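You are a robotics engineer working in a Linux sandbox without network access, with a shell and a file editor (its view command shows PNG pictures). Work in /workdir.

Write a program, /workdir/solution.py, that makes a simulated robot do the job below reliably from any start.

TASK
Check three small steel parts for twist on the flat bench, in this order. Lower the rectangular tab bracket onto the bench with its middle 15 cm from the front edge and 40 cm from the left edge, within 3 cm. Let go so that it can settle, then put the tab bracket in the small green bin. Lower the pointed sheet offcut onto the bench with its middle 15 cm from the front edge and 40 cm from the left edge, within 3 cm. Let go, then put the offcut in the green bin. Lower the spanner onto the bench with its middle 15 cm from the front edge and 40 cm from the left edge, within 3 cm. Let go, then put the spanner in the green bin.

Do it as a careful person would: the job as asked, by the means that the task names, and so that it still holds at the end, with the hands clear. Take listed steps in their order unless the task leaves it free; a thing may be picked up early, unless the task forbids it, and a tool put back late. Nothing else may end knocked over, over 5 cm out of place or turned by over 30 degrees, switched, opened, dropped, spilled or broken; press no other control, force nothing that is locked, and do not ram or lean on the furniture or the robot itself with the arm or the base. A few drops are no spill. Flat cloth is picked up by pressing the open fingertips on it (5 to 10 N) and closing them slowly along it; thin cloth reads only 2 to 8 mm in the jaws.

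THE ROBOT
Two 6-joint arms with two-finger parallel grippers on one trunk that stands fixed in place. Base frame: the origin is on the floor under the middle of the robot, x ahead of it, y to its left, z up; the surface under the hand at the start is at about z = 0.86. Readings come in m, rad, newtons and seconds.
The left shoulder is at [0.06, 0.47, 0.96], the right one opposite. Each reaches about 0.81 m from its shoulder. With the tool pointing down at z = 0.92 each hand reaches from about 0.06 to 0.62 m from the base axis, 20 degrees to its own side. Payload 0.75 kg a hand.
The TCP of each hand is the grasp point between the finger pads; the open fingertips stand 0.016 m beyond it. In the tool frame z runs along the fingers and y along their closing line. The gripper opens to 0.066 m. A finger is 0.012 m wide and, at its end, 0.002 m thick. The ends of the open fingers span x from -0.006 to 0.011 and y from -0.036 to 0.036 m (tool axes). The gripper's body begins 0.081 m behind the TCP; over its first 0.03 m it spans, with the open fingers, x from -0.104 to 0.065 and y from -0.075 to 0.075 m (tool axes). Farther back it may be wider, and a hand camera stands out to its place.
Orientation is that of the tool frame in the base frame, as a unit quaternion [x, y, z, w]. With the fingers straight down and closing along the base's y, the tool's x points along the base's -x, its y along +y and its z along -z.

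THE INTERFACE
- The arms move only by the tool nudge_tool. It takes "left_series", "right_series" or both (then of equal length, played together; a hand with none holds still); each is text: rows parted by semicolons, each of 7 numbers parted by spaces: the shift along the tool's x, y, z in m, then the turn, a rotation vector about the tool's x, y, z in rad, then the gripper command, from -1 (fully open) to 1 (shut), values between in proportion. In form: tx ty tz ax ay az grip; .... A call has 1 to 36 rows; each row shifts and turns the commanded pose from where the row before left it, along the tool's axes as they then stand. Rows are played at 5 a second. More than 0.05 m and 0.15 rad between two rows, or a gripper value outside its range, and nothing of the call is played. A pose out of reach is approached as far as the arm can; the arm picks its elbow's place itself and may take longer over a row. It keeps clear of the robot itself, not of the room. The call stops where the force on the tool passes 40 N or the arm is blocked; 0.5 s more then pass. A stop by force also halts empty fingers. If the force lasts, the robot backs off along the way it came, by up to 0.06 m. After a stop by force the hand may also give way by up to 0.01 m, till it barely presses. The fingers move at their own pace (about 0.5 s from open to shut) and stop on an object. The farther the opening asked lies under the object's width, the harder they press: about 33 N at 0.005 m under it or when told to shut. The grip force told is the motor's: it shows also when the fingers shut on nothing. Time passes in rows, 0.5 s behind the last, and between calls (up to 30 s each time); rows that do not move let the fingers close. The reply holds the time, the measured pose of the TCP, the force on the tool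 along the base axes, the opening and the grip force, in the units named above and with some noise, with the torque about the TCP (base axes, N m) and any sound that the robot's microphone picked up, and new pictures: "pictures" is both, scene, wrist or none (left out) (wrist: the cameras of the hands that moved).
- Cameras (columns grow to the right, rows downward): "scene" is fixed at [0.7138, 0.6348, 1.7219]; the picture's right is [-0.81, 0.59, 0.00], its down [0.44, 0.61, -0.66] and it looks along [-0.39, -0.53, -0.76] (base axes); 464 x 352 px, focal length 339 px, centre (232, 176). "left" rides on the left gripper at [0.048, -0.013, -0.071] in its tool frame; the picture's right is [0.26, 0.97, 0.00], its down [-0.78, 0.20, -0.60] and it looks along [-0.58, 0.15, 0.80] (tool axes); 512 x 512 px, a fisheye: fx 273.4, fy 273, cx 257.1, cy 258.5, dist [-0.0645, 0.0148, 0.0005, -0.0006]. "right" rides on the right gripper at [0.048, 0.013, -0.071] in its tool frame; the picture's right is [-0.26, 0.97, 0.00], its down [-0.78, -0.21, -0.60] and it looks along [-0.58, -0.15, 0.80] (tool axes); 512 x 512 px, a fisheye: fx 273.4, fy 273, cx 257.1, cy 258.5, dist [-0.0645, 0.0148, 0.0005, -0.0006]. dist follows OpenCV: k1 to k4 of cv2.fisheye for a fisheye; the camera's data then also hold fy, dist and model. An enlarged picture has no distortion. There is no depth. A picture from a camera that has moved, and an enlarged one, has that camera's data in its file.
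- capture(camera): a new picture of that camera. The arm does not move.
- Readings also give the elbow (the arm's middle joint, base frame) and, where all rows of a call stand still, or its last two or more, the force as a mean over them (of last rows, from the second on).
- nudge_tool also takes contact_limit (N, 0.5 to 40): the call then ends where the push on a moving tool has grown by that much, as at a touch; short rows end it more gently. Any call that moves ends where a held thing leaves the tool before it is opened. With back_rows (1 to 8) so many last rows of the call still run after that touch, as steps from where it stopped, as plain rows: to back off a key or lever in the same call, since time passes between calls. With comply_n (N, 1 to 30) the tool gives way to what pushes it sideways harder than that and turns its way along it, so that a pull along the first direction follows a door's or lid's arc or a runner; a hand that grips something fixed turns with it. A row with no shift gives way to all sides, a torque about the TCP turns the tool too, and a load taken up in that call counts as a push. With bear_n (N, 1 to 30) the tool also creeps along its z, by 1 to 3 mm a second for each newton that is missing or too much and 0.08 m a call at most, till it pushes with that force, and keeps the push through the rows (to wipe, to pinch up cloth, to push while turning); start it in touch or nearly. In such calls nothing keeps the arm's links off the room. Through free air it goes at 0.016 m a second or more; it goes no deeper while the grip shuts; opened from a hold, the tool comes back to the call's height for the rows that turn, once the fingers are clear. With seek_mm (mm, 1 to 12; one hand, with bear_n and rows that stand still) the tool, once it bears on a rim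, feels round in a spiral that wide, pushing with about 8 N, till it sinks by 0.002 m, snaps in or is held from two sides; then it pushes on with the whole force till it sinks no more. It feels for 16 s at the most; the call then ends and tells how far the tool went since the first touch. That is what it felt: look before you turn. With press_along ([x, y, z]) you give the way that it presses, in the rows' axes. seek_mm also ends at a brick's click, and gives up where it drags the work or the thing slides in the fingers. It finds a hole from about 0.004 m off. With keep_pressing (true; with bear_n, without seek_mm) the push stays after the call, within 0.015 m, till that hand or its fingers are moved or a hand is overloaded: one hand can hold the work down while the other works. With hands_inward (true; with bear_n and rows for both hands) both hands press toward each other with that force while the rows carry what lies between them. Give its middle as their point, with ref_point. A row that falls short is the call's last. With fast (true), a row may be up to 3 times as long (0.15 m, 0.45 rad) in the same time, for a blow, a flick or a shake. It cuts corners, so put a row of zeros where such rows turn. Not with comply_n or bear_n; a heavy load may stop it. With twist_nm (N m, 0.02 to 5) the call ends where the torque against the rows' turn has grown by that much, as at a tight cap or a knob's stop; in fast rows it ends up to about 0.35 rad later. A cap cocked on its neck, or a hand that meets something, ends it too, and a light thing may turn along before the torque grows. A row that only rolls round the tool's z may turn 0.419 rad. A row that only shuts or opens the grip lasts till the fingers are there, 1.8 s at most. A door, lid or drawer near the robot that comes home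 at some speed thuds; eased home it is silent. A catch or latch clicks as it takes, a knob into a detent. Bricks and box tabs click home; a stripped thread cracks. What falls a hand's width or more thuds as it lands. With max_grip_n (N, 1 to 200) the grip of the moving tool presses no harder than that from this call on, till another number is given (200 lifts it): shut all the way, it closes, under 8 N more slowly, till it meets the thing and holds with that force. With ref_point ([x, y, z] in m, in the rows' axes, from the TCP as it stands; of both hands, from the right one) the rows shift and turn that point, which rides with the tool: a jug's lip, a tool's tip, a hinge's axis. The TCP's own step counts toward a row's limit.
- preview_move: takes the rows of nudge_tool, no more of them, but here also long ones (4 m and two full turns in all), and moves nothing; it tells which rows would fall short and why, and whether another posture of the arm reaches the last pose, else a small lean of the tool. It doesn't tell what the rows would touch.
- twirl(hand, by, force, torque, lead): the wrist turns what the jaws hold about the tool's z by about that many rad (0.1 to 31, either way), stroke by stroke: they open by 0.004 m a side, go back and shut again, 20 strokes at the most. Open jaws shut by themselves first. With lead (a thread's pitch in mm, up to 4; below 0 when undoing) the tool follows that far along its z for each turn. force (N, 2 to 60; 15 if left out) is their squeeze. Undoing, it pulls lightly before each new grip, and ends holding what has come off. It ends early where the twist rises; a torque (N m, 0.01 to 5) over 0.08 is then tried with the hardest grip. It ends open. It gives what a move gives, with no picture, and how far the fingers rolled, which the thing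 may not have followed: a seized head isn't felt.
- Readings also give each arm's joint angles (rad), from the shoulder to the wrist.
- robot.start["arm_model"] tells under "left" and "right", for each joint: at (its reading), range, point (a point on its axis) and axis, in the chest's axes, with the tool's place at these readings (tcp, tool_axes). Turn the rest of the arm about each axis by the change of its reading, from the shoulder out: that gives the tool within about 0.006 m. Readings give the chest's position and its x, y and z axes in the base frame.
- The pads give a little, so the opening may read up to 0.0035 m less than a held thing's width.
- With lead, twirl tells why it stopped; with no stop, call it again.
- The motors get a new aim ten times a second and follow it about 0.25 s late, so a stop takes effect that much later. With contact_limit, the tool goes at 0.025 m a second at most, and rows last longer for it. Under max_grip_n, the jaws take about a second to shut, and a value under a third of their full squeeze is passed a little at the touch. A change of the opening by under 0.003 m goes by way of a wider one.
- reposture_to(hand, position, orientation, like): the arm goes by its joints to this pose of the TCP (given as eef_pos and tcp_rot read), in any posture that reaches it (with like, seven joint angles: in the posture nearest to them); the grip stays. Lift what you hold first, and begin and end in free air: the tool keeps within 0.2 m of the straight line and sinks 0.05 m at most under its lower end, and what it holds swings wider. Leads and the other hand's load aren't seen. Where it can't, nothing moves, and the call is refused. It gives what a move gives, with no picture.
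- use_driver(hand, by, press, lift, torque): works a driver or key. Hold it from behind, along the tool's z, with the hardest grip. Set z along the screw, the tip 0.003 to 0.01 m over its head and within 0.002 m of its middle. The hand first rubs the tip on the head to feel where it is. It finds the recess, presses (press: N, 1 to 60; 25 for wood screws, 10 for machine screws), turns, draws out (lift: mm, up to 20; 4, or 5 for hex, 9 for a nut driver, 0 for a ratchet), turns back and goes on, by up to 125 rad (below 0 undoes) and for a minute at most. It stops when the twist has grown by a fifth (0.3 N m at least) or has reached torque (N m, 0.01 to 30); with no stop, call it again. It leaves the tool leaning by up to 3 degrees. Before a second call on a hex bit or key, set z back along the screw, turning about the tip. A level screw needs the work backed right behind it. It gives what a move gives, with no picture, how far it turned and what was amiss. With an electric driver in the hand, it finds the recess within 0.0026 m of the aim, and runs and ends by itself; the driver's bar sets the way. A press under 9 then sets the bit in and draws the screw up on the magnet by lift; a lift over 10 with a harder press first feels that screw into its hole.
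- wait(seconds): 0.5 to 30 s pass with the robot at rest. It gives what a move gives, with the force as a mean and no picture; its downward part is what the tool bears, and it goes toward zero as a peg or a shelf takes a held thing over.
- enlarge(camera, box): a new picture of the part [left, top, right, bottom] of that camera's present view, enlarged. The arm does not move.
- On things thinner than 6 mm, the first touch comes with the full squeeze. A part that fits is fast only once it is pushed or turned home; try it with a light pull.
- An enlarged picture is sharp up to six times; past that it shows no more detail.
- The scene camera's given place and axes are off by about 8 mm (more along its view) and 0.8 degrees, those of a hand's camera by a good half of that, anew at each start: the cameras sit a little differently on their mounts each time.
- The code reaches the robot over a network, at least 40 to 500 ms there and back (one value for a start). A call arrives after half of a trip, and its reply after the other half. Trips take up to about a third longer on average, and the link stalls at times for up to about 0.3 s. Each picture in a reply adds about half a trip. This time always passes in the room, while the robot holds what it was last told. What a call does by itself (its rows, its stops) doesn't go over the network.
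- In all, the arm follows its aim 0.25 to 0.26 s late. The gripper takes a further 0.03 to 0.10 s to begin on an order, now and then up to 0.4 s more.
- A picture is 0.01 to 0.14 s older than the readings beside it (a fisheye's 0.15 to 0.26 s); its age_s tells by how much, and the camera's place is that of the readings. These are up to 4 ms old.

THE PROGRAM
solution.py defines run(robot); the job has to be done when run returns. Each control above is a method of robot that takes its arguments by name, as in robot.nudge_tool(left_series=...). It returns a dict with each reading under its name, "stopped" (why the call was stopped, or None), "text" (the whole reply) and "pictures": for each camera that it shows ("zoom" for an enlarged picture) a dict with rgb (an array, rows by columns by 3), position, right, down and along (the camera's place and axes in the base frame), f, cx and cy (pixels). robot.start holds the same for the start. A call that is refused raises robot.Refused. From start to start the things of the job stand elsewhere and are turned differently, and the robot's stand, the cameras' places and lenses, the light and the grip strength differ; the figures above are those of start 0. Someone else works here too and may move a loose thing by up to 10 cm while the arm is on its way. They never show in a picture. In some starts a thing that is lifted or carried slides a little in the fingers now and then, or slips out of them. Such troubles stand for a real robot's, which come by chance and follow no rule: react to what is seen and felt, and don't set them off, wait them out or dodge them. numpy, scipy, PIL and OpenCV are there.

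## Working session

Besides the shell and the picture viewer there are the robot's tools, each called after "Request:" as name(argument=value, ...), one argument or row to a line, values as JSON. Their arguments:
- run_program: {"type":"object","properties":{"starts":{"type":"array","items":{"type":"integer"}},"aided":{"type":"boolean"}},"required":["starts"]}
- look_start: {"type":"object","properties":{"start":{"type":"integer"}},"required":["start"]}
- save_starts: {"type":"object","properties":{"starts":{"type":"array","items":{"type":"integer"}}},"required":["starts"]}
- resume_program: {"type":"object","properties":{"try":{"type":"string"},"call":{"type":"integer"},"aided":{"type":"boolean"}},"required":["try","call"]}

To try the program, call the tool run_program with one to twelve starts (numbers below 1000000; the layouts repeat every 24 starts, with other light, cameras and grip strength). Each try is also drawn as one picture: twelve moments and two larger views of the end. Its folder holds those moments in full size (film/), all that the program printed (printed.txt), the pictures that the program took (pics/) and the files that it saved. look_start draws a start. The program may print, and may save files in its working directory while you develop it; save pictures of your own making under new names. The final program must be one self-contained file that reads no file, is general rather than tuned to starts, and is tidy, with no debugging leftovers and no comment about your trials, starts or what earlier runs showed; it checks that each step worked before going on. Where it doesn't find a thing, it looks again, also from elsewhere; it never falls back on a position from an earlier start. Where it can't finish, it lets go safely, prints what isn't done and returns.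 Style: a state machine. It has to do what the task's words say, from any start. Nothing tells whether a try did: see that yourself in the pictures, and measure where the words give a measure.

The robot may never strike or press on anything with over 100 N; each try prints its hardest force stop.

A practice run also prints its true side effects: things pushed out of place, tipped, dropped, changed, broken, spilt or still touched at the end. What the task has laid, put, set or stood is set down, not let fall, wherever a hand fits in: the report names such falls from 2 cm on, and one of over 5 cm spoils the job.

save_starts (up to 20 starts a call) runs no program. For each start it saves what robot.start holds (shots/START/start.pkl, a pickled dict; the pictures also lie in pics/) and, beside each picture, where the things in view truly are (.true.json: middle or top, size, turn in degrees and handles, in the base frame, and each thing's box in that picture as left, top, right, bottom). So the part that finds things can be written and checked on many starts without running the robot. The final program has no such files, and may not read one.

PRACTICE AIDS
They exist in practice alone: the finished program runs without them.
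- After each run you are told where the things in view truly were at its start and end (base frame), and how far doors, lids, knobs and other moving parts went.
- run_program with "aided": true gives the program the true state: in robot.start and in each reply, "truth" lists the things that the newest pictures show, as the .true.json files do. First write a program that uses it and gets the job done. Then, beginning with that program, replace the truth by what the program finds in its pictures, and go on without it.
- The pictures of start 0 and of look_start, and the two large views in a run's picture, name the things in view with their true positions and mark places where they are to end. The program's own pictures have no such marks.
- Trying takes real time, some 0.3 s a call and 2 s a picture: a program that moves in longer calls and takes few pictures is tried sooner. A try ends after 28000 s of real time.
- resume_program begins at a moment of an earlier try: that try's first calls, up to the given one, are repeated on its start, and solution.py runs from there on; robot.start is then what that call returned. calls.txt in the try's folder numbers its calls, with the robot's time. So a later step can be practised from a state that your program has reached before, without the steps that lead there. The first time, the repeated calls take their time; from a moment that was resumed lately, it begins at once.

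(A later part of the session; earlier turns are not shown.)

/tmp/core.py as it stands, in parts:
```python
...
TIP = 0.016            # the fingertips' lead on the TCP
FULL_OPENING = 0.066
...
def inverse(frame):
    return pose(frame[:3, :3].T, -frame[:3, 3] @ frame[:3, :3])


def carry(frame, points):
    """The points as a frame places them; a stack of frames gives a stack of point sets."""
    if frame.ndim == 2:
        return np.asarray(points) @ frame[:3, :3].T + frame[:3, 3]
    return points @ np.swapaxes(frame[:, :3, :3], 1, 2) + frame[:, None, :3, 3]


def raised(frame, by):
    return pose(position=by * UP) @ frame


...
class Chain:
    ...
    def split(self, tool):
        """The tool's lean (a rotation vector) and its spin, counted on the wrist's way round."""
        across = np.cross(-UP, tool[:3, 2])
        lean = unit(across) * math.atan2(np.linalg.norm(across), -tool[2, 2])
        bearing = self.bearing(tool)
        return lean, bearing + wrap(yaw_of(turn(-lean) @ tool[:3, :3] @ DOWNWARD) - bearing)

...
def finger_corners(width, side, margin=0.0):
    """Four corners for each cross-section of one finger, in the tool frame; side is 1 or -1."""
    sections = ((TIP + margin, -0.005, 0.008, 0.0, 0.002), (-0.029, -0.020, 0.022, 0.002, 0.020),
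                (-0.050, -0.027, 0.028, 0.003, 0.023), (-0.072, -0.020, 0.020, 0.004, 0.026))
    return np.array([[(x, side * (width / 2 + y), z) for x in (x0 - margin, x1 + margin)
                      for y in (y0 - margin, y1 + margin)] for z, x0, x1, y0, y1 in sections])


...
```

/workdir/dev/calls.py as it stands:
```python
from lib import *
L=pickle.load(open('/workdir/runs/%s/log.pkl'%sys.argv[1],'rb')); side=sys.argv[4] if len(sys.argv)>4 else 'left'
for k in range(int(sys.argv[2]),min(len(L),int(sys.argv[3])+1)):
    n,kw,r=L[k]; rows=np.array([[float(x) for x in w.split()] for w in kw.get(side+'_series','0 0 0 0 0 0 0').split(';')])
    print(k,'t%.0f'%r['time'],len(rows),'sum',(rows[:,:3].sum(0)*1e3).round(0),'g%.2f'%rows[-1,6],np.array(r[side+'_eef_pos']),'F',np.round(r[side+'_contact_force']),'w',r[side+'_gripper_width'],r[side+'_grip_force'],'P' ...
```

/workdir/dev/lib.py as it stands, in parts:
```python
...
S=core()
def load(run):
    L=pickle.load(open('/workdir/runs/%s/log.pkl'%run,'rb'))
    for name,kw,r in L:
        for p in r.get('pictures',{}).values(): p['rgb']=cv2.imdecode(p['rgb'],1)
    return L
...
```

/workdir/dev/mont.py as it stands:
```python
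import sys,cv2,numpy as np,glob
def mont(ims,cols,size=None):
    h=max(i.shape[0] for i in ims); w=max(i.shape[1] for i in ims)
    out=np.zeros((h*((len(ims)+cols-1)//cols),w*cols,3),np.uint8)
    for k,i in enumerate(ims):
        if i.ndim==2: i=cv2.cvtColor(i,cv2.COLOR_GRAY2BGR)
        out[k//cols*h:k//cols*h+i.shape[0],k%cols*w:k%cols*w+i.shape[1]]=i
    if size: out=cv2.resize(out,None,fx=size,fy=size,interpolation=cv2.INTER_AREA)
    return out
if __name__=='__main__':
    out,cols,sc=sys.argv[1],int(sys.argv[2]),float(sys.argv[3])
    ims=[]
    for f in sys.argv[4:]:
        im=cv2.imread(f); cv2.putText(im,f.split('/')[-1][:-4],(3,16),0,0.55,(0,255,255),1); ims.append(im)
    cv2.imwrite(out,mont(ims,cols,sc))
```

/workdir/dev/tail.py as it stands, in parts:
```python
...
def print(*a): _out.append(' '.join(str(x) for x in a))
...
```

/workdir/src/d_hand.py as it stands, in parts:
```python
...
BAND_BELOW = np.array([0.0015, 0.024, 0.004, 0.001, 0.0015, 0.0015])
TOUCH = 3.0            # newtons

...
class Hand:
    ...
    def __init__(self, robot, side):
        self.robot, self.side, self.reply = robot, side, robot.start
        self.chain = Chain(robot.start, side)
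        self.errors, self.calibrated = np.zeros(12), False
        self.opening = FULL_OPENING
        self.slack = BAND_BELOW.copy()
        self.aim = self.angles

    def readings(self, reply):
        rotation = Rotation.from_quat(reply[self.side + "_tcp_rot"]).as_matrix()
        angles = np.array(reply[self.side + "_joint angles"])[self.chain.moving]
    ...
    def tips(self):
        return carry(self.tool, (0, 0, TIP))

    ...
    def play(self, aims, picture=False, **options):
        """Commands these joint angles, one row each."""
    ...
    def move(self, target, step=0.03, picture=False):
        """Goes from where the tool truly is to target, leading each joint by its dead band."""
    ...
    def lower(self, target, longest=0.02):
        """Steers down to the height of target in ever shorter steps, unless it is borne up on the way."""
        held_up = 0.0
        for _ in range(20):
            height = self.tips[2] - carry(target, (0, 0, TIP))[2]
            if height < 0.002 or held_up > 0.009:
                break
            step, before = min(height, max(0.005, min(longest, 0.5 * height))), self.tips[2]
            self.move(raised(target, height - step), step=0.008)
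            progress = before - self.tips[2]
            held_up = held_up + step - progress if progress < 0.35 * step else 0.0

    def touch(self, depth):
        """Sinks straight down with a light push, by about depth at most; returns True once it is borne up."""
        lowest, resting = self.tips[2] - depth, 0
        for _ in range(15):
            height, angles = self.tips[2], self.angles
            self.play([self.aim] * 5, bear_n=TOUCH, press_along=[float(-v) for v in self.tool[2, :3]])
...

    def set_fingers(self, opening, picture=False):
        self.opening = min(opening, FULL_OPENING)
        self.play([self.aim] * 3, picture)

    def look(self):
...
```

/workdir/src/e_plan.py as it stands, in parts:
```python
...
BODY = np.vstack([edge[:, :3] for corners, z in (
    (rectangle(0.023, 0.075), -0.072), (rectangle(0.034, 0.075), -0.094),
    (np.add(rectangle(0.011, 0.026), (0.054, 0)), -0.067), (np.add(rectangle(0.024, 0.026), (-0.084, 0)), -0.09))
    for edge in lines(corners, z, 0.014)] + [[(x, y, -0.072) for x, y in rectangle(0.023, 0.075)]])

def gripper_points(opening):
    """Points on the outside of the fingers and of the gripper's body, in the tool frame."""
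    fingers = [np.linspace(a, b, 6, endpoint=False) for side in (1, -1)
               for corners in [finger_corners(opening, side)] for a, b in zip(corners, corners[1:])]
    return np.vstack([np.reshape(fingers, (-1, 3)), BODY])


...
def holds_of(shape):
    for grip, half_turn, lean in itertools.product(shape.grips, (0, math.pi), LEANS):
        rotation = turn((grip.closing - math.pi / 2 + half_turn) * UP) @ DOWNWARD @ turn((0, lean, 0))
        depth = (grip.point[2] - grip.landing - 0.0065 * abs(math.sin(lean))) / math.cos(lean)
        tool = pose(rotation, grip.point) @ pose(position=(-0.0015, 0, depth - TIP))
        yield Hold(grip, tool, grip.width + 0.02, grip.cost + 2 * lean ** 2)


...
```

```bash
cd /workdir/dev && cat > cl.py <<'E'
from lib import *
rows=[]
for run in sorted(sum([glob.glob('/workdir/runs/%s*'%a) for a in sys.argv[1:]],[])):
    L=pickle.load(open(run+'/log.pkl','rb'))
    for k in range(1,len(L)):
        n,kw,r=L[k]; p=L[k-1][2]
        for side in ('left','right'):
            s=kw.get(side+'_series')
            if not s: continue
            g=float(s.split(';')[-1].split()[6])
            if g>0.99 and p[side+'_gripper_width']-r[side+'_gripper_width']>0.004:
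                sh=np.array([0.06,0.47 if side=='left' else -0.47]); reach=np.linalg.norm(np.array(r[side+'_eef_pos'][:2])-sh)
                rows.append((r[side+'_contact_force'][2],os.path.basename(run),k,side[0],'reach %.2f'%reach,'F0',np.round(p[side+'_contact_force']),'F1',np.round(r[side+'_contact_force']),'dz %.1f'%(1e3*(r[side+'_eef_pos'][2]-p[side+'_eef_pos'][2])),'w',p[side+'_gripper_width'],r[side+'_gripper_width'],r[side+'_grip_force'],(r['stopped'] or '')[:30]))
rows.sort(key=lambda x:-abs(x[0]))
for r in rows[:14]+rows[len(rows)//2:len(rows)//2+3]+rows[-3:]: print(*r[1:])
print(len(rows))
E
python cl.py 013 014; grep -n -A22 'choose offcut' ../runs/014_start4/trace.txt | sed -n 1,50p
```

```text
014_start17 257 r reach 0.56 F0 [-0. -2.  8.] F1 [10. 13. 14.] dz 0.1 w 0.0356 0.0128 23.5 
014_start9 127 l reach 0.24 F0 [ 2.  1. 16.] F1 [ 5.  1. 14.] dz -0.1 w 0.0356 0.0124 29.5 
013_start4 19 l reach 0.38 F0 [0. 0. 9.] F1 [ 5. -3. 13.] dz 0.3 w 0.0248 0.0017 30.1 
013_start5 124 l reach 0.28 F0 [ 3.  1. 10.] F1 [ 4.  2. 13.] dz -0.1 w 0.0356 0.013 22.8 
014_start13 136 l reach 0.39 F0 [ 3. -2.  9.] F1 [ 4. -1. 12.] dz 0.1 w 0.0358 0.0125 33.2 
014_start7 46 l reach 0.49 F0 [ 2. -2. 10.] F1 [ 9. -4. 12.] dz 0.4 w 0.0246 0.0015 23.4 
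014_start7 160 l reach 0.47 F0 [-1. -0.  7.] F1 [ 7. -6. 12.] dz 0.0 w 0.0361 0.0132 22.7 
013_start2 18 l reach 0.37 F0 [ 3. -2.  9.] F1 [ 9. -4. 12.] dz -0.2 w 0.0251 0.0015 32.5 
014_start0 78 r reach 0.54 F0 [1. 1. 8.] F1 [ 9. 12. 12.] dz -0.1 w 0.0249 0.0015 33.4 
013_start2 43 l reach 0.45 F0 [-0.  1.  8.] F1 [ 8. -3. 12.] dz 0.0 w 0.0255 0.0013 32.8 
014_start8 26 l reach 0.46 F0 [ 0. -1.  9.] F1 [ 5. -2. 11.] dz 0.2 w 0.0249 0.0014 32.8 
014_start8 168 l reach 0.51 F0 [10. -8.  9.] F1 [ 11. -10.  11.] dz -0.2 w 0.0353 0.0126 33.0 
013_start12 122 l reach 0.34 F0 [2. 2. 8.] F1 [-2.  2. 11.] dz -0.1 w 0.0355 0.0126 33.1 
013_start3 131 l reach 0.42 F0 [2. 0. 8.] F1 [ 9. -1. 11.] dz -0.1 w 0.0354 0.0125 33.4 
014_start10 102 l reach 0.39 F0 [ 0. -2. 10.] F1 [1. 1. 8.] dz -0.1 w 0.0232 0.0015 19.6 
014_start0 133 l reach 0.44 F0 [ 3. -3.  8.] F1 [-2.  0.  8.] dz 0.2 w 0.0243 0.0012 33.4 
013_start3 19 l reach 0.41 F0 [ 2. -1.  9.] F1 [-1.  1.  8.] dz 0.1 w 0.0249 0.0014 32.5 
014_start6 102 l reach 0.27 F0 [ 1.  0. 11.] F1 [-2.  1.  1.] dz 0.8 w 0.0243 0.0022 4.4 stopped in row 1 (left hand): 
013_start0 331 r reach 0.57 F0 [13. 19.  9.] F1 [-3. -4.  0.] dz 0.0 w 0.0357 0.0126 32.9 
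014_start17 165 r reach 0.54 F0 [ 8. 13.  8.] F1 [-6. -8. -0.] dz 0.1 w 0.0242 0.0015 23.6 
119
65:[69] choose offcut l
66-    plan left check cost 0.00 grip (-0.037, -0.0105, 0.007) lean 0 open 0.024 goal [0.451 0.214] -89 cpu 0.1
67-[69] approach offcut l
68-    search offcut 1 [0.3632 0.1547] -89 q1.00 s1.00 0
69-[70] grasp offcut l
70-    fit offcut q0.96 s1.00 [-0.  -0.  -0.3  0.9 -1.1  0. ]
71-    lower None 3 calls [-0.1  0.2 -0.5 -0.8 -0.5 -0.6] F [1.9, -3.8, 6.1]
72-    fit offcut q1.00 s0.67 [-0.  -0.   0.1 -0.1  0.1  0. ]
73-    touch True 4 calls [-0.3 -0.2  0.1 -0.2  0.1 -8. ] tip 3.9 F [-0.5, -0.3, 8.5]
74-    fit offcut q1.00 s0.67 [-0.   0.  -0.3  0.7 -1.1  0. ]
75-   off [-2.1 -0.6  1.9]
76-[81] lift offcut l
77-   in hand 1.0 0.67 0.0013 [ 0.   0.3 -0.3 -1.2  0.2  0.1]
78-[82] carry_over offcut l
79-   in hand 1.0 0.67 0.0013 [ 0.   0.5 -0.4 -0.9  0.5  0.3]
80-[83] set_down offcut l
81-    lower None 4 calls [-0.1  0.5  0.  -1.9  0.1 -3.6] F [-2.7, -0.1, 1.5]
82-    touch True 3 calls [-0.  -0.1 -0.   1.3 -0.3 -5.8] tip 4.1 F [2.8, -1.9, 9.4]
83-   in hand 0.92 0.67 0.0013 [ 0.   0.5 -0.5 -1.1  0.4  0.3]
84-   set down True [-0.2  0.9  0.1 -0.5 -0.4  1.8]
85-[93] verify offcut l
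86-    search offcut 1 [0.4474 0.2102] -88 q1.00 s1.00 0
87-the offcut lies 5 mm from the check spot
88:[94] choose offcut l
89-    plan left bin cost 1.70 grip (-0.037, -0.0105, 0.007) lean 26 open 0.024 goal [ 0.425 -0.077] -19 cpu 0.4
90-[94] approach offcut l
91-    search offcut 1 None
92-[95] look_around offcut l
93-    search offcut 1 [0.4472 0.2104] -89 q1.00 s1.00 0
94-[97] grasp offcut l
95-    fit offcut q0.21 s0.67 [-0.  -0.  -0.4 -1.3  0.5 -0. ]
96-[98] approach_again offcut l
97:[99] choose offcut l
98-    plan left bin cost 1.70 grip (-0.037, -0.0105, 0.007) lean 26 open 0.024 goal [ 0.425 -0.077] -19 cpu 0.4
99-[99] approach offcut l
100-    search offcut 1 None
101-[100] look_around offcut l
102-    search offcut 1 [0.4473 0.2107] -89 q0.99 s1.00 0
103-[102] grasp offcut l
104-    fit offcut q0.22 s0.67 [ 0.  -0.  -0.4 -1.2 -0.  -0. ]
105-[103] approach_again offcut l
106:[104] choose offcut l
107-    plan left bin cost 1.70 grip (-0.037, -0.0105, 0.007) lean 26 open 0.024 goal [ 0.425 -0.077] -19 cpu 0.4
108-[104] approach offcut l
109-    search offcut 1 None
110-[105] look_around offcut l
111-    search offcut 1 [0.4472 0.2109] -88 q1.00 s1.00 0
112-[107] grasp offcut l
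113-    fit offcut q0.29 s0.67 [-0.   0.  -0.4 -1.1 -0.   0. ]
114-[108] approach_again offcut l
```

```bash
cd /workdir/dev && python - <<'E'
from lib import *
for run in ('014_start6','014_start10'):
    L=pickle.load(open('/workdir/runs/%s/log.pkl'%run,'rb'))
    for k,(n,kw,r) in enumerate(L):
        if r.get('stopped'):
            print(run,k,r['text'][:700]); 
            os.system('python calls.py %s %d %d'%(run,k-5,k+4))
            print([np.array(L[j][2]['left_joint angles']) for j in (k-1,k)])
E
```

```text
97 t189 5 sum [0. 0. 0.] g0.27 [0.2676 0.2932 0.8818] F [ 2. -1.  6.] w 0.0246 0.0  
98 t191 5 sum [0. 0. 0.] g0.27 [0.2676 0.2933 0.878 ] F [ 2. -1. 12.] w 0.0243 0.1  
99 t192 5 sum [0. 0. 0.] g0.27 [0.2676 0.2933 0.878 ] F [ 1. -2. 11.] w 0.0243 0.1  
100 t194 5 sum [0. 0. 0.] g0.27 [0.2677 0.2933 0.878 ] F [ 2. -1. 11.] w 0.0243 0.0  
101 t195 3 sum [0. 0. 0.] g0.27 [0.2677 0.2933 0.878 ] F [ 1.  0. 11.] w 0.0243 0.1 P 
102 t196 3 sum [0. 0. 0.] g1.00 [0.2683 0.2928 0.8788] F [-2.  1.  1.] w 0.0022 4.4  stopped in row 1 (left hand): the force on the tool passed its limit a
103 t202 3 sum [0. 0. 0.] g1.00 [0.2684 0.2927 0.8788] F [-1.  0.  0.] w 0.0022 4.3 P 
104 t204 6 sum [ -4.   0. -47.] g1.00 [0.2678 0.2936 0.9191] F [ -1.  -1. -10.] w 0.0022 3.9 P 
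105 t207 8 sum [-114.    8.   10.] g1.00 [0.3836 0.2962 0.9191] F [-12.   6.  -3.] w 0.0022 4.7 P 
106 t208 2 sum [ 3. -1. 14.] g1.00 [0.384  0.2961 0.9082] F [ 3. -1.  6.] w 0.0022 4.4  
124 t276 5 sum [0. 0. 0.] g-0.09 [0.3004 0.4948 0.879 ] F [ 2. -1.  8.] w 0.036 0.0  
125 t278 5 sum [0. 0. 0.] g-0.09 [0.3012 0.495  0.8765] F [ 1. -2. 13.] w 0.0363 0.8  
126 t280 5 sum [0. 0. 0.] g-0.09 [0.3011 0.4951 0.8765] F [-1. -1. 10.] w 0.0363 0.7  
127 t282 5 sum [0. 0. 0.] g-0.09 [0.3011 0.4951 0.8765] F [-0. -1.  9.] w 0.0363 0.6  
128 t284 3 sum [0. 0. 0.] g-0.09 [0.3011 0.4951 0.8765] F [-1. -2. 12.] w 0.0363 0.1 P 
129 t285 3 sum [0. 0. 0.] g1.00 [0.2993 0.4952 0.8763] F [-4. -0. -2.] w 0.013 20.1  stopped in row 1 (left hand): the force on the tool passed its limit a
130 t286 3 sum [0. 0. 0.] g1.00 [0.2993 0.4954 0.8764] F [4. 0. 1.] w 0.0127 19.4 P 
131 t289 6 sum [  2.   2. -48.] g1.00 [0.2988 0.4966 0.9182] F [  1.  -2. -11.] w 0.0127 19.9 P 
132 t293 18 sum [-290.  101.   -0.] g1.00 [0.3941 0.2068 0.9157] F [-12.  12.  -3.] w 0.0127 20.5 P 
133 t295 2 sum [-1. -2. 17.] g1.00 [0.3948 0.2047 0.9032] F [ 2. -1.  5.] w 0.0127 19.9  
014_start6 102 time: 196.4
left_eef_pos: [0.2683, 0.2928, 0.8788]
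left_tcp_rot: [0.022, 1.0, 0.014, 0.011]
left_contact_force: [-2.3, 1.1, 0.8]
left_mean force: [1.08, -1.15, 12.83]
left_torque: [0.01, -0.02, 0.04]
left_gripper_width: 0.0022
left_grip_force: 4.4
left_joint angles: [0.73, -0.073, 0.0, 2.309, -0.044, 0.908, 0.71]
left_elbow: [0.088, 0.445, 1.2639]
right_eef_pos: [0.3004, -0.4698, 1.158]
right_tcp_rot: [0.002, 1.0, 0.001, -0.005]
right_contact_force: [-1.0, -0.4, 0.0]
right_mean force: [0.09, -0.14, 0.48]
right_torque: [0.02, 0.01, -0.01]
right_gripper_width: 0.0659
right_grip_force: 0.1
right_joint angles: [0.0, -0.333, 0.0, 1.583, 0.002, 1.902, 0.002]
right_elbow: [0.0181, -0.4701, 1.2631]

[array([ 0.73 , -0.07 ,  0.   ,  2.309, -0.042,  0.911,  0.707]), array([ 0.73 , -0.073,  0.   ,  2.309, -0.044,  0.908,  0.71 ])]
014_start10 129 time: 284.8
left_eef_pos: [0.2993, 0.4952, 0.8763]
left_tcp_rot: [0.722, 0.691, 0.0, -0.01]
left_contact_force: [-4.1, -0.5, -1.9]
left_mean force: [-3.22, -1.03, 12.06]
left_torque: [0.15, -0.47, -0.04]
left_gripper_width: 0.013
left_grip_force: 20.1
left_joint angles: [-0.093, -0.161, 0.0, 2.416, -0.021, 0.899, -1.693]
left_elbow: [0.071, 0.471, 1.266]
right_eef_pos: [0.3001, -0.4694, 1.1585]
right_tcp_rot: [0.002, 1.0, 0.004, -0.003]
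right_contact_force: [-0.8, -0.7, 0.6]
right_mean force: [-0.38, 0.04, -0.24]
right_torque: [-0.01, -0.03, 0.02]
right_gripper_width: 0.066
right_grip_force: 0.1
right_joint angles: [-0.003, -0.337, 0.0, 1.585, 0.007, 1.901, 0.002]
right_elbow: [0.0171, -0.47
[array([-0.091, -0.161,  0.   ,  2.416, -0.021,  0.892, -1.695]), array([-0.093, -0.161,  0.   ,  2.416, -0.021,  0.899, -1.693])]
```

```bash
cd /workdir/runs && for r in 014_start*; do awk -v r=$r '/^\[/{n=$3} /in hand/{ if(n=="spanner") printf "%s ", $0; } END{print ""}' $r/trace.txt | sed 's/ *in hand/|/g; s/  */ /g; s/0\.01[0-9]* //g' | cut -c1-330; done
```

```text
| 0.75 1.0 [ 0. 0.4 -0.1 -1.2 -0.2 -0.1]| 0.75 0.83 [ 0. 0.7 -0. -1.2 0.1 -0.1]| 0.72 0.83 [ 0. -0. 0.1 -0.7 0.3 0.1]| 0.73 1.0 [-0. 0.7 -0.3 -2.4 -0. 0. ]| 0.75 1.0 [ 0. 3.8 -0.1 -3.2 -0.7 1.1]| 0.73 1.0 [-0. 3.6 0. -2.7 -1.1 1.6]| 0.75 1.0 [-0. 1.8 -0.1 3.3 -0.4 1.1]| 0.55 0.67 [-0.1 -0.5 -0.3 3.2 -0.7 2.2]| 0.6 0.5 [-0.1 -1.4
| 0.75 1.0 [ 0. 0.4 0.3 -0.8 0.8 0.2]| 0.67 1.0 [ 0. -0.3 0.4 -0.9 1. 0.4]| 0.77 1.0 [ 0. -0.6 0.3 -0.1 0.9 0.8]| 0.73 1.0 [ 0. -0.5 0.9 -0.3 0.3 1. ]| 0.65 1.0 [ 0. -1.5 0.1 1.2 0.7 0.1]| 0.55 0.83 [ 0. -1.9 -0. 0.8 0.9 0.6]| 0.88 0.67 [-0. -1.8 0.5 -0.2 1.4 0.8] 
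| 0.74 1.0 [ 0. 0.7 -0.2 0. 0.2 -0.3]| 0.69 1.0 [ 0. 2.2 -0.4 -0.5 0.4 0.2]| 0.75 1.0 [ 0. 1.5 -0. -0.6 -0.1 -0.2]| 0.76 1.0 [ 0. 0.7 -0.5 -0.5 0.5 -0.3]| 0.81 1.0 [ 0. 1. -0.4 -3.3 -0. -0.8]| 0.9 0.67 [ 0. 1.5 -0.2 -3.6 -0. -0.4] 
| 0.69 1.0 [ 0. -0.2 -0.4 -1.1 0.3 0.5]| 0.68 1.0 [ 0. -0.6 -0.4 -2.7 0.6 1.1]| 0.58 0.83 [ 0. -0.2 -0.4 -2.4 0.7 1.4]| 0.7 0.33 [ 0. -0.4 0.3 -0. -1. 0.5]| 0.6 0.67 [ 0.1 1. 0.5 1.5 -0.7 0.8]| 0.8 0.33 [ 0.1 1.5 0.8 1.8 -0.2 0.8] 
| 0.39 1.0 [ 0. -1.3 -0.1 -0.2 0.4 0.4]| 0.69 1.0 [ 0. -0.6 -0.3 -0.3 1. 1.1]| 0.66 1.0 [ 0. -0.7 -0.1 0.8 1.5 1.5]| 0.57 0.83 [ 0. 2.2 0.4 -2.4 0.3 0.3]| 0.59 1.0 [ 0. 1. 0.3 -1.9 0.9 0.2]| 0.94 0.5 [ 0. 1.8 0.3 -2. 0.4 0.4] 
| 0.75 1.0 [ 0. -1.8 0.2 0.1 0.5 -0.1]| 0.61 1.0 [ 0. -3.4 0.2 1.6 0.7 0.2]| 0.68 0.83 [ 0.1 -4.1 0.2 1.6 0.7 1. ]| 0.74 0.67 [-0. 2.5 0.2 -2.9 0.2 -0.1]| 0.47 1.0 [-0. 5.4 0.8 -4.2 0.1 0.3]| 0.84 0.5 [-0. 4.9 0.9 -3.9 -0.1 0.4] 
| 0.72 1.0 [ 0. 1.4 0. 0.2 -0.3 0.6]| 0.66 1.0 [ 0. 2.1 0.1 -0.3 -0.8 0.9]| 0.77 0.83 [ 0. 1.5 0.2 -0. -0.6 1.1]| 0.71 1.0 [ 0. 2.4 0.2 -1.5 -0.5 0.2]| 0.72 1.0 [ 0. 2.2 0.2 -1.9 -0.9 0.3]| 0.65 0.83 [ 0. 1.5 0.3 -1.2 -0.9 0.7]| 0.95 0.5 [-0. -0.3 -0.3 0.2 0.1 0.7]| 0.73 0.83 [-0.1 -0.8 -0.4 1.4 -0.7 1. ]| 0.41 0.33 [-0.1 -2.9 -
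| 0.78 0.67 [ 0. -1.9 0. 3.4 0.2 0.9]| 0.77 0.67 [ 0. -2.4 0.3 5. -0.8 1.5]| 0.84 0.67 [ 0. -1.3 0.3 4.1 -0.8 1.7]| 0.81 0.67 [ 0. -1.2 -0.2 0.4 -0.6 1.1]| 0.81 0.67 [ 0. -2.7 -0.2 -1. -0.2 1.7]| 0.78 0.67 [ 0. -2.9 -0.1 0.8 0. 2.3]| 0.4 0.5 [ 0. -2.7 0. 4.2 -0.1 0.4]| 0.95 0.33 [ 0. -3.4 0.4 8.8 0.5 1.2]| 0.9 0.33 [ 0.1 -4.3 0.
| 0.61 0.83 [ 0. 1.6 0.5 -0.7 1. -0. ]| 0.59 0.83 [ 0. 0.9 0.6 -0.1 1. 0.3]| 0.7 0.67 [ 0. -3.6 0.7 1.5 1.5 0.5]| 0.56 0.83 [ 0. -0.4 0.6 -0.9 1. -0.3]| 0.75 0.83 [ 0. 0.5 0.2 -0.2 1.2 0.3]| 0.95 0.33 [0. 0.3 0.3 0.2 1.9 0.4] 
| 0.64 1.0 [ 0. -0.4 -0.6 -1.6 1.1 1. ]| 0.61 1.0 [ 0. 0. -0.7 -2. 1.1 1.4]| 0.61 0.83 [ 0. -0.6 -0.5 -2.6 1.5 1.6]| 0.73 0.83 [ 0. -0.4 0.1 -0.6 0.3 0.1]| 0.86 0.5 [-0. 0.3 -0.1 -3.8 -0.5 0.3]| 0.73 0.5 [ 0. 5.6 0.2 -3.2 -0.5 0.7] 
| 0.68 1.0 [ 0. 2. -0.6 -1.8 1.1 0.3]| 0.69 1.0 [ 0. 1.8 -0.6 -1.7 1.3 0.2]| 0.74 1.0 [ 0. 1.3 -0.4 -1.6 1.5 0.5]| 0.81 0.83 [ 0. -0.7 0.4 2. -0.7 0.3]| 0.97 0.5 [ 0.1 1. 0.7 2.8 -0. 0.4]| 0.85 0.5 [ 0.1 -0.2 0.4 2.4 0.5 0.3] 
| 0.65 1.0 [ 0. 2.4 -0.2 -0.4 1.8 0.1]| 0.68 1.0 [ 0.1 3.2 -0.4 -0.1 1.7 0.7]| 0.72 1.0 [ 0.1 2.3 -0.3 0.1 2.2 1.2]| 0.69 1.0 [ 0. 2.2 -0.3 -1.6 1.7 0.7]| 0.63 1.0 [ 0.1 -0.1 -0.4 -1.1 1.4 1.1]| 0.57 0.83 [ 0.1 -1. -0.4 -3.2 2. 1.7]| 0.8 1.0 [-0. -0.4 -0.2 -1.4 0.2 0.9]| 0.45 0.83 [-0. -2.8 -0.1 -0.4 0.1 0.7]| 0.82 0.33 [ 0. -2.
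```

```bash
cd /workdir && cp -r src /tmp/src_014 && python - <<'E'
import re
def sub(f,a,b,n=1):
    s=open(f).read(); assert s.count(a)>=1,(f,a); open(f,'w').write(s.replace(a,b,n))
f='src/d_hand.py'
sub(f,'''        self.aim = self.angles

    def readings''','''        self.aim = self.angles
        self.eye = carry(inverse(self.tool), self.reply["pictures"][side]["position"])

    def readings''')
sub(f,'''        held_up = 0.0
        for _ in range(20):
            height = self.tips[2] - carry(target, (0, 0, TIP))[2]
            if height < 0.002 or held_up > 0.009:
                break
            step, before = min(height, max(0.005, min(longest, 0.5 * height))), self.tips[2]
            self.move(raised(target, height - step), step=0.008)
            progress = before - self.tips[2]
            held_up = held_up + step - progress if progress < 0.35 * step else 0.0

    def touch(self, depth):
        """Sinks straight down with a light push, by about depth at most; returns True once it is borne up."""
        lowest, resting = self.tips[2] - depth, 0
        for _ in range(15):
''','''        held_up = []
        for _ in range(20):
            height = self.tips[2] - carry(target, (0, 0, TIP))[2]
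            if height < 0.002 or (len(held_up) > 1 and sum(held_up) > 0.009):
                break
            step = min(height, 0.005 if held_up else max(0.005, min(longest, 0.5 * height)))
            before = self.tips[2]
            self.move(raised(target, height - step), step=0.008)
            progress = before - self.tips[2]
            held_up = held_up + [step - progress] if progress < 0.35 * step else []

    def lift(self, target, picture=False):
        """Goes up to target, and again if the soft joints leave it short."""
        for _ in range(3):
            if self.tips[2] > carry(target, (0, 0, TIP))[2] - 0.005:
                break
            self.move(target, step=0.012, picture=picture)

    def touch(self, lowest):
        """Sinks straight down with a light push; returns True if it is borne up before the tips get to lowest."""
        resting = 0
        for _ in range(20):
''')
sub(f,'''    def set_fingers(self, opening, picture=False):
        self.opening = min(opening, FULL_OPENING)
        self.play([self.aim] * 3, picture)
''','''    def set_fingers(self, opening):
        self.opening = min(opening, FULL_OPENING)
        self.play([self.aim] * 3, max_grip_n=SQUEEZE)
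''')
sub(f,'''TOUCH = 3.0            # newtons''','''TOUCH, SQUEEZE = 3.0, 60.0    # newtons; a limit on the squeeze makes the fingers shut gently''')
f='src/e_plan.py'
sub(f,'''def gripper_points(opening):
    """Points on the outside of the fingers and of the gripper's body, in the tool frame."""
    fingers = [np.linspace(a, b, 6, endpoint=False) for side in (1, -1)
               for corners in [finger_corners(opening, side)] for a, b in zip(corners, corners[1:])]
    return np.vstack([np.reshape(fingers, (-1, 3)), BODY])
''','''def finger_slices(opening):
    return np.vstack([np.linspace(a, b, 6, endpoint=False) for side in (1, -1)
                      for corners in [finger_corners(opening, side)] for a, b in zip(corners, corners[1:])])


def gripper_points(opening):
    """Points on the outside of the fingers and of the gripper's body, in the tool frame."""
    return np.vstack([finger_slices(opening).reshape(-1, 3), BODY])


def hidden_share(eye, points, opening):
    """The share of the points that the fingers hide from a camera at eye, all in the tool frame."""
    slices, rays = finger_slices(opening)[:, :, None], points - eye
    crossings = (eye + rays * (slices[:, 0, :, 2:] - eye[2]) / rays[:, 2:])[..., :2]
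    behind = (crossings > slices.min(1)[..., :2] - 0.002) & (crossings < slices.max(1)[..., :2] + 0.002)
    return behind.all(2).any(0).mean()
''')
E
cd dev && python - <<'E'
from lib import *
for eye in ([0.048,-0.013,-0.071],):
  for sh in (S.BRACKET,S.OFFCUT,S.SPANNER):
    H=list(S.holds_of(sh))
    for g in range(0,len(H),11):
        order=np.argsort(S.LEANS)
        print(sh.name,g//11,[round(S.hidden_share(np.array(eye),S.carry(S.inverse(H[g+i].tool),sh.points),H[g+i].opening),2) for i in order])
E
```

```text
bracket 0 [np.float64(0.24), np.float64(0.24), np.float64(0.25), np.float64(0.27), np.float64(0.25), np.float64(0.28), np.float64(0.3), np.float64(0.3), np.float64(0.32), np.float64(0.33), np.float64(0.34)]
bracket 1 [np.float64(0.28), np.float64(0.28), np.float64(0.29), np.float64(0.33), np.float64(0.34), np.float64(0.35), np.float64(0.37), np.float64(0.37), np.float64(0.38), np.float64(0.38), np.float64(0.39)]
bracket 2 [np.float64(0.0), np.float64(0.0), np.float64(0.0), np.float64(0.0), np.float64(0.0), np.float64(0.0), np.float64(0.0), np.float64(0.0), np.float64(0.0), np.float64(0.0), np.float64(0.0)]
bracket 3 [np.float64(0.0), np.float64(0.0), np.float64(0.0), np.float64(0.0), np.float64(0.0), np.float64(0.0), np.float64(0.0), np.float64(0.0), np.float64(0.0), np.float64(0.0), np.float64(0.0)]
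offcut 0 [np.float64(0.3), np.float64(0.39), np.float64(0.39), np.float64(0.41), np.float64(0.46), np.float64(0.46), np.float64(0.46), np.float64(0.46), np.float64(0.48), np.float64(0.48), np.float64(0.5)]
offcut 1 [np.float64(0.48), np.float64(0.48), np.float64(0.5), np.float64(0.54), np.float64(0.54), np.float64(0.54), np.float64(0.54), np.float64(0.55), np.float64(0.57), np.float64(0.59), np.float64(0.61)]
offcut 2 [np.float64(0.0), np.float64(0.0), np.float64(0.0), np.float64(0.0), np.float64(0.0), np.float64(0.0), np.float64(0.0), np.float64(0.0), np.float64(0.0), np.float64(0.0), np.float64(0.0)]
offcut 3 [np.float64(0.0), np.float64(0.0), np.float64(0.0), np.float64(0.0), np.float64(0.0), np.float64(0.0), np.float64(0.0), np.float64(0.0), np.float64(0.0), np.float64(0.0), np.float64(0.0)]
spanner 0 [np.float64(0.0), np.float64(0.0), np.float64(0.0), np.float64(0.0), np.float64(0.0), np.float64(0.0), np.float64(0.0), np.float64(0.0), np.float64(0.0), np.float64(0.0), np.float64(0.0)]
spanner 1 [np.float64(0.0), np.float64(0.0), np.float64(0.0), np.float64(0.0), np.float64(0.0), np.float64(0.0), np.float64(0.0), np.float64(0.0), np.float64(0.0), np.float64(0.0), np.float64(0.0)]
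spanner 2 [np.float64(0.0), np.float64(0.0), np.float64(0.0), np.float64(0.0), np.float64(0.0), np.float64(0.0), np.float64(0.0), np.float64(0.0), np.float64(0.0), np.float64(0.0), np.float64(0.0)]
spanner 3 [np.float64(0.0), np.float64(0.0), np.float64(0.0), np.float64(0.0), np.float64(0.0), np.float64(0.0), np.float64(0.0), np.float64(0.0), np.float64(0.0), np.float64(0.0), np.float64(0.0)]
spanner 4 [np.float64(0.0), np.float64(0.0), np.float64(0.0), np.float64(0.0), np.float64(0.0), np.float64(0.0), np.float64(0.0), np.float64(0.0), np.float64(0.0), np.float64(0.0), np.float64(0.0)]
spanner 5 [np.float64(0.0), np.float64(0.0), np.float64(0.0), np.float64(0.0), np.float64(0.0), np.float64(0.0), np.float64(0.0), np.float64(0.0), np.float64(0.0), np.float64(0.0), np.float64(0.0)]
```

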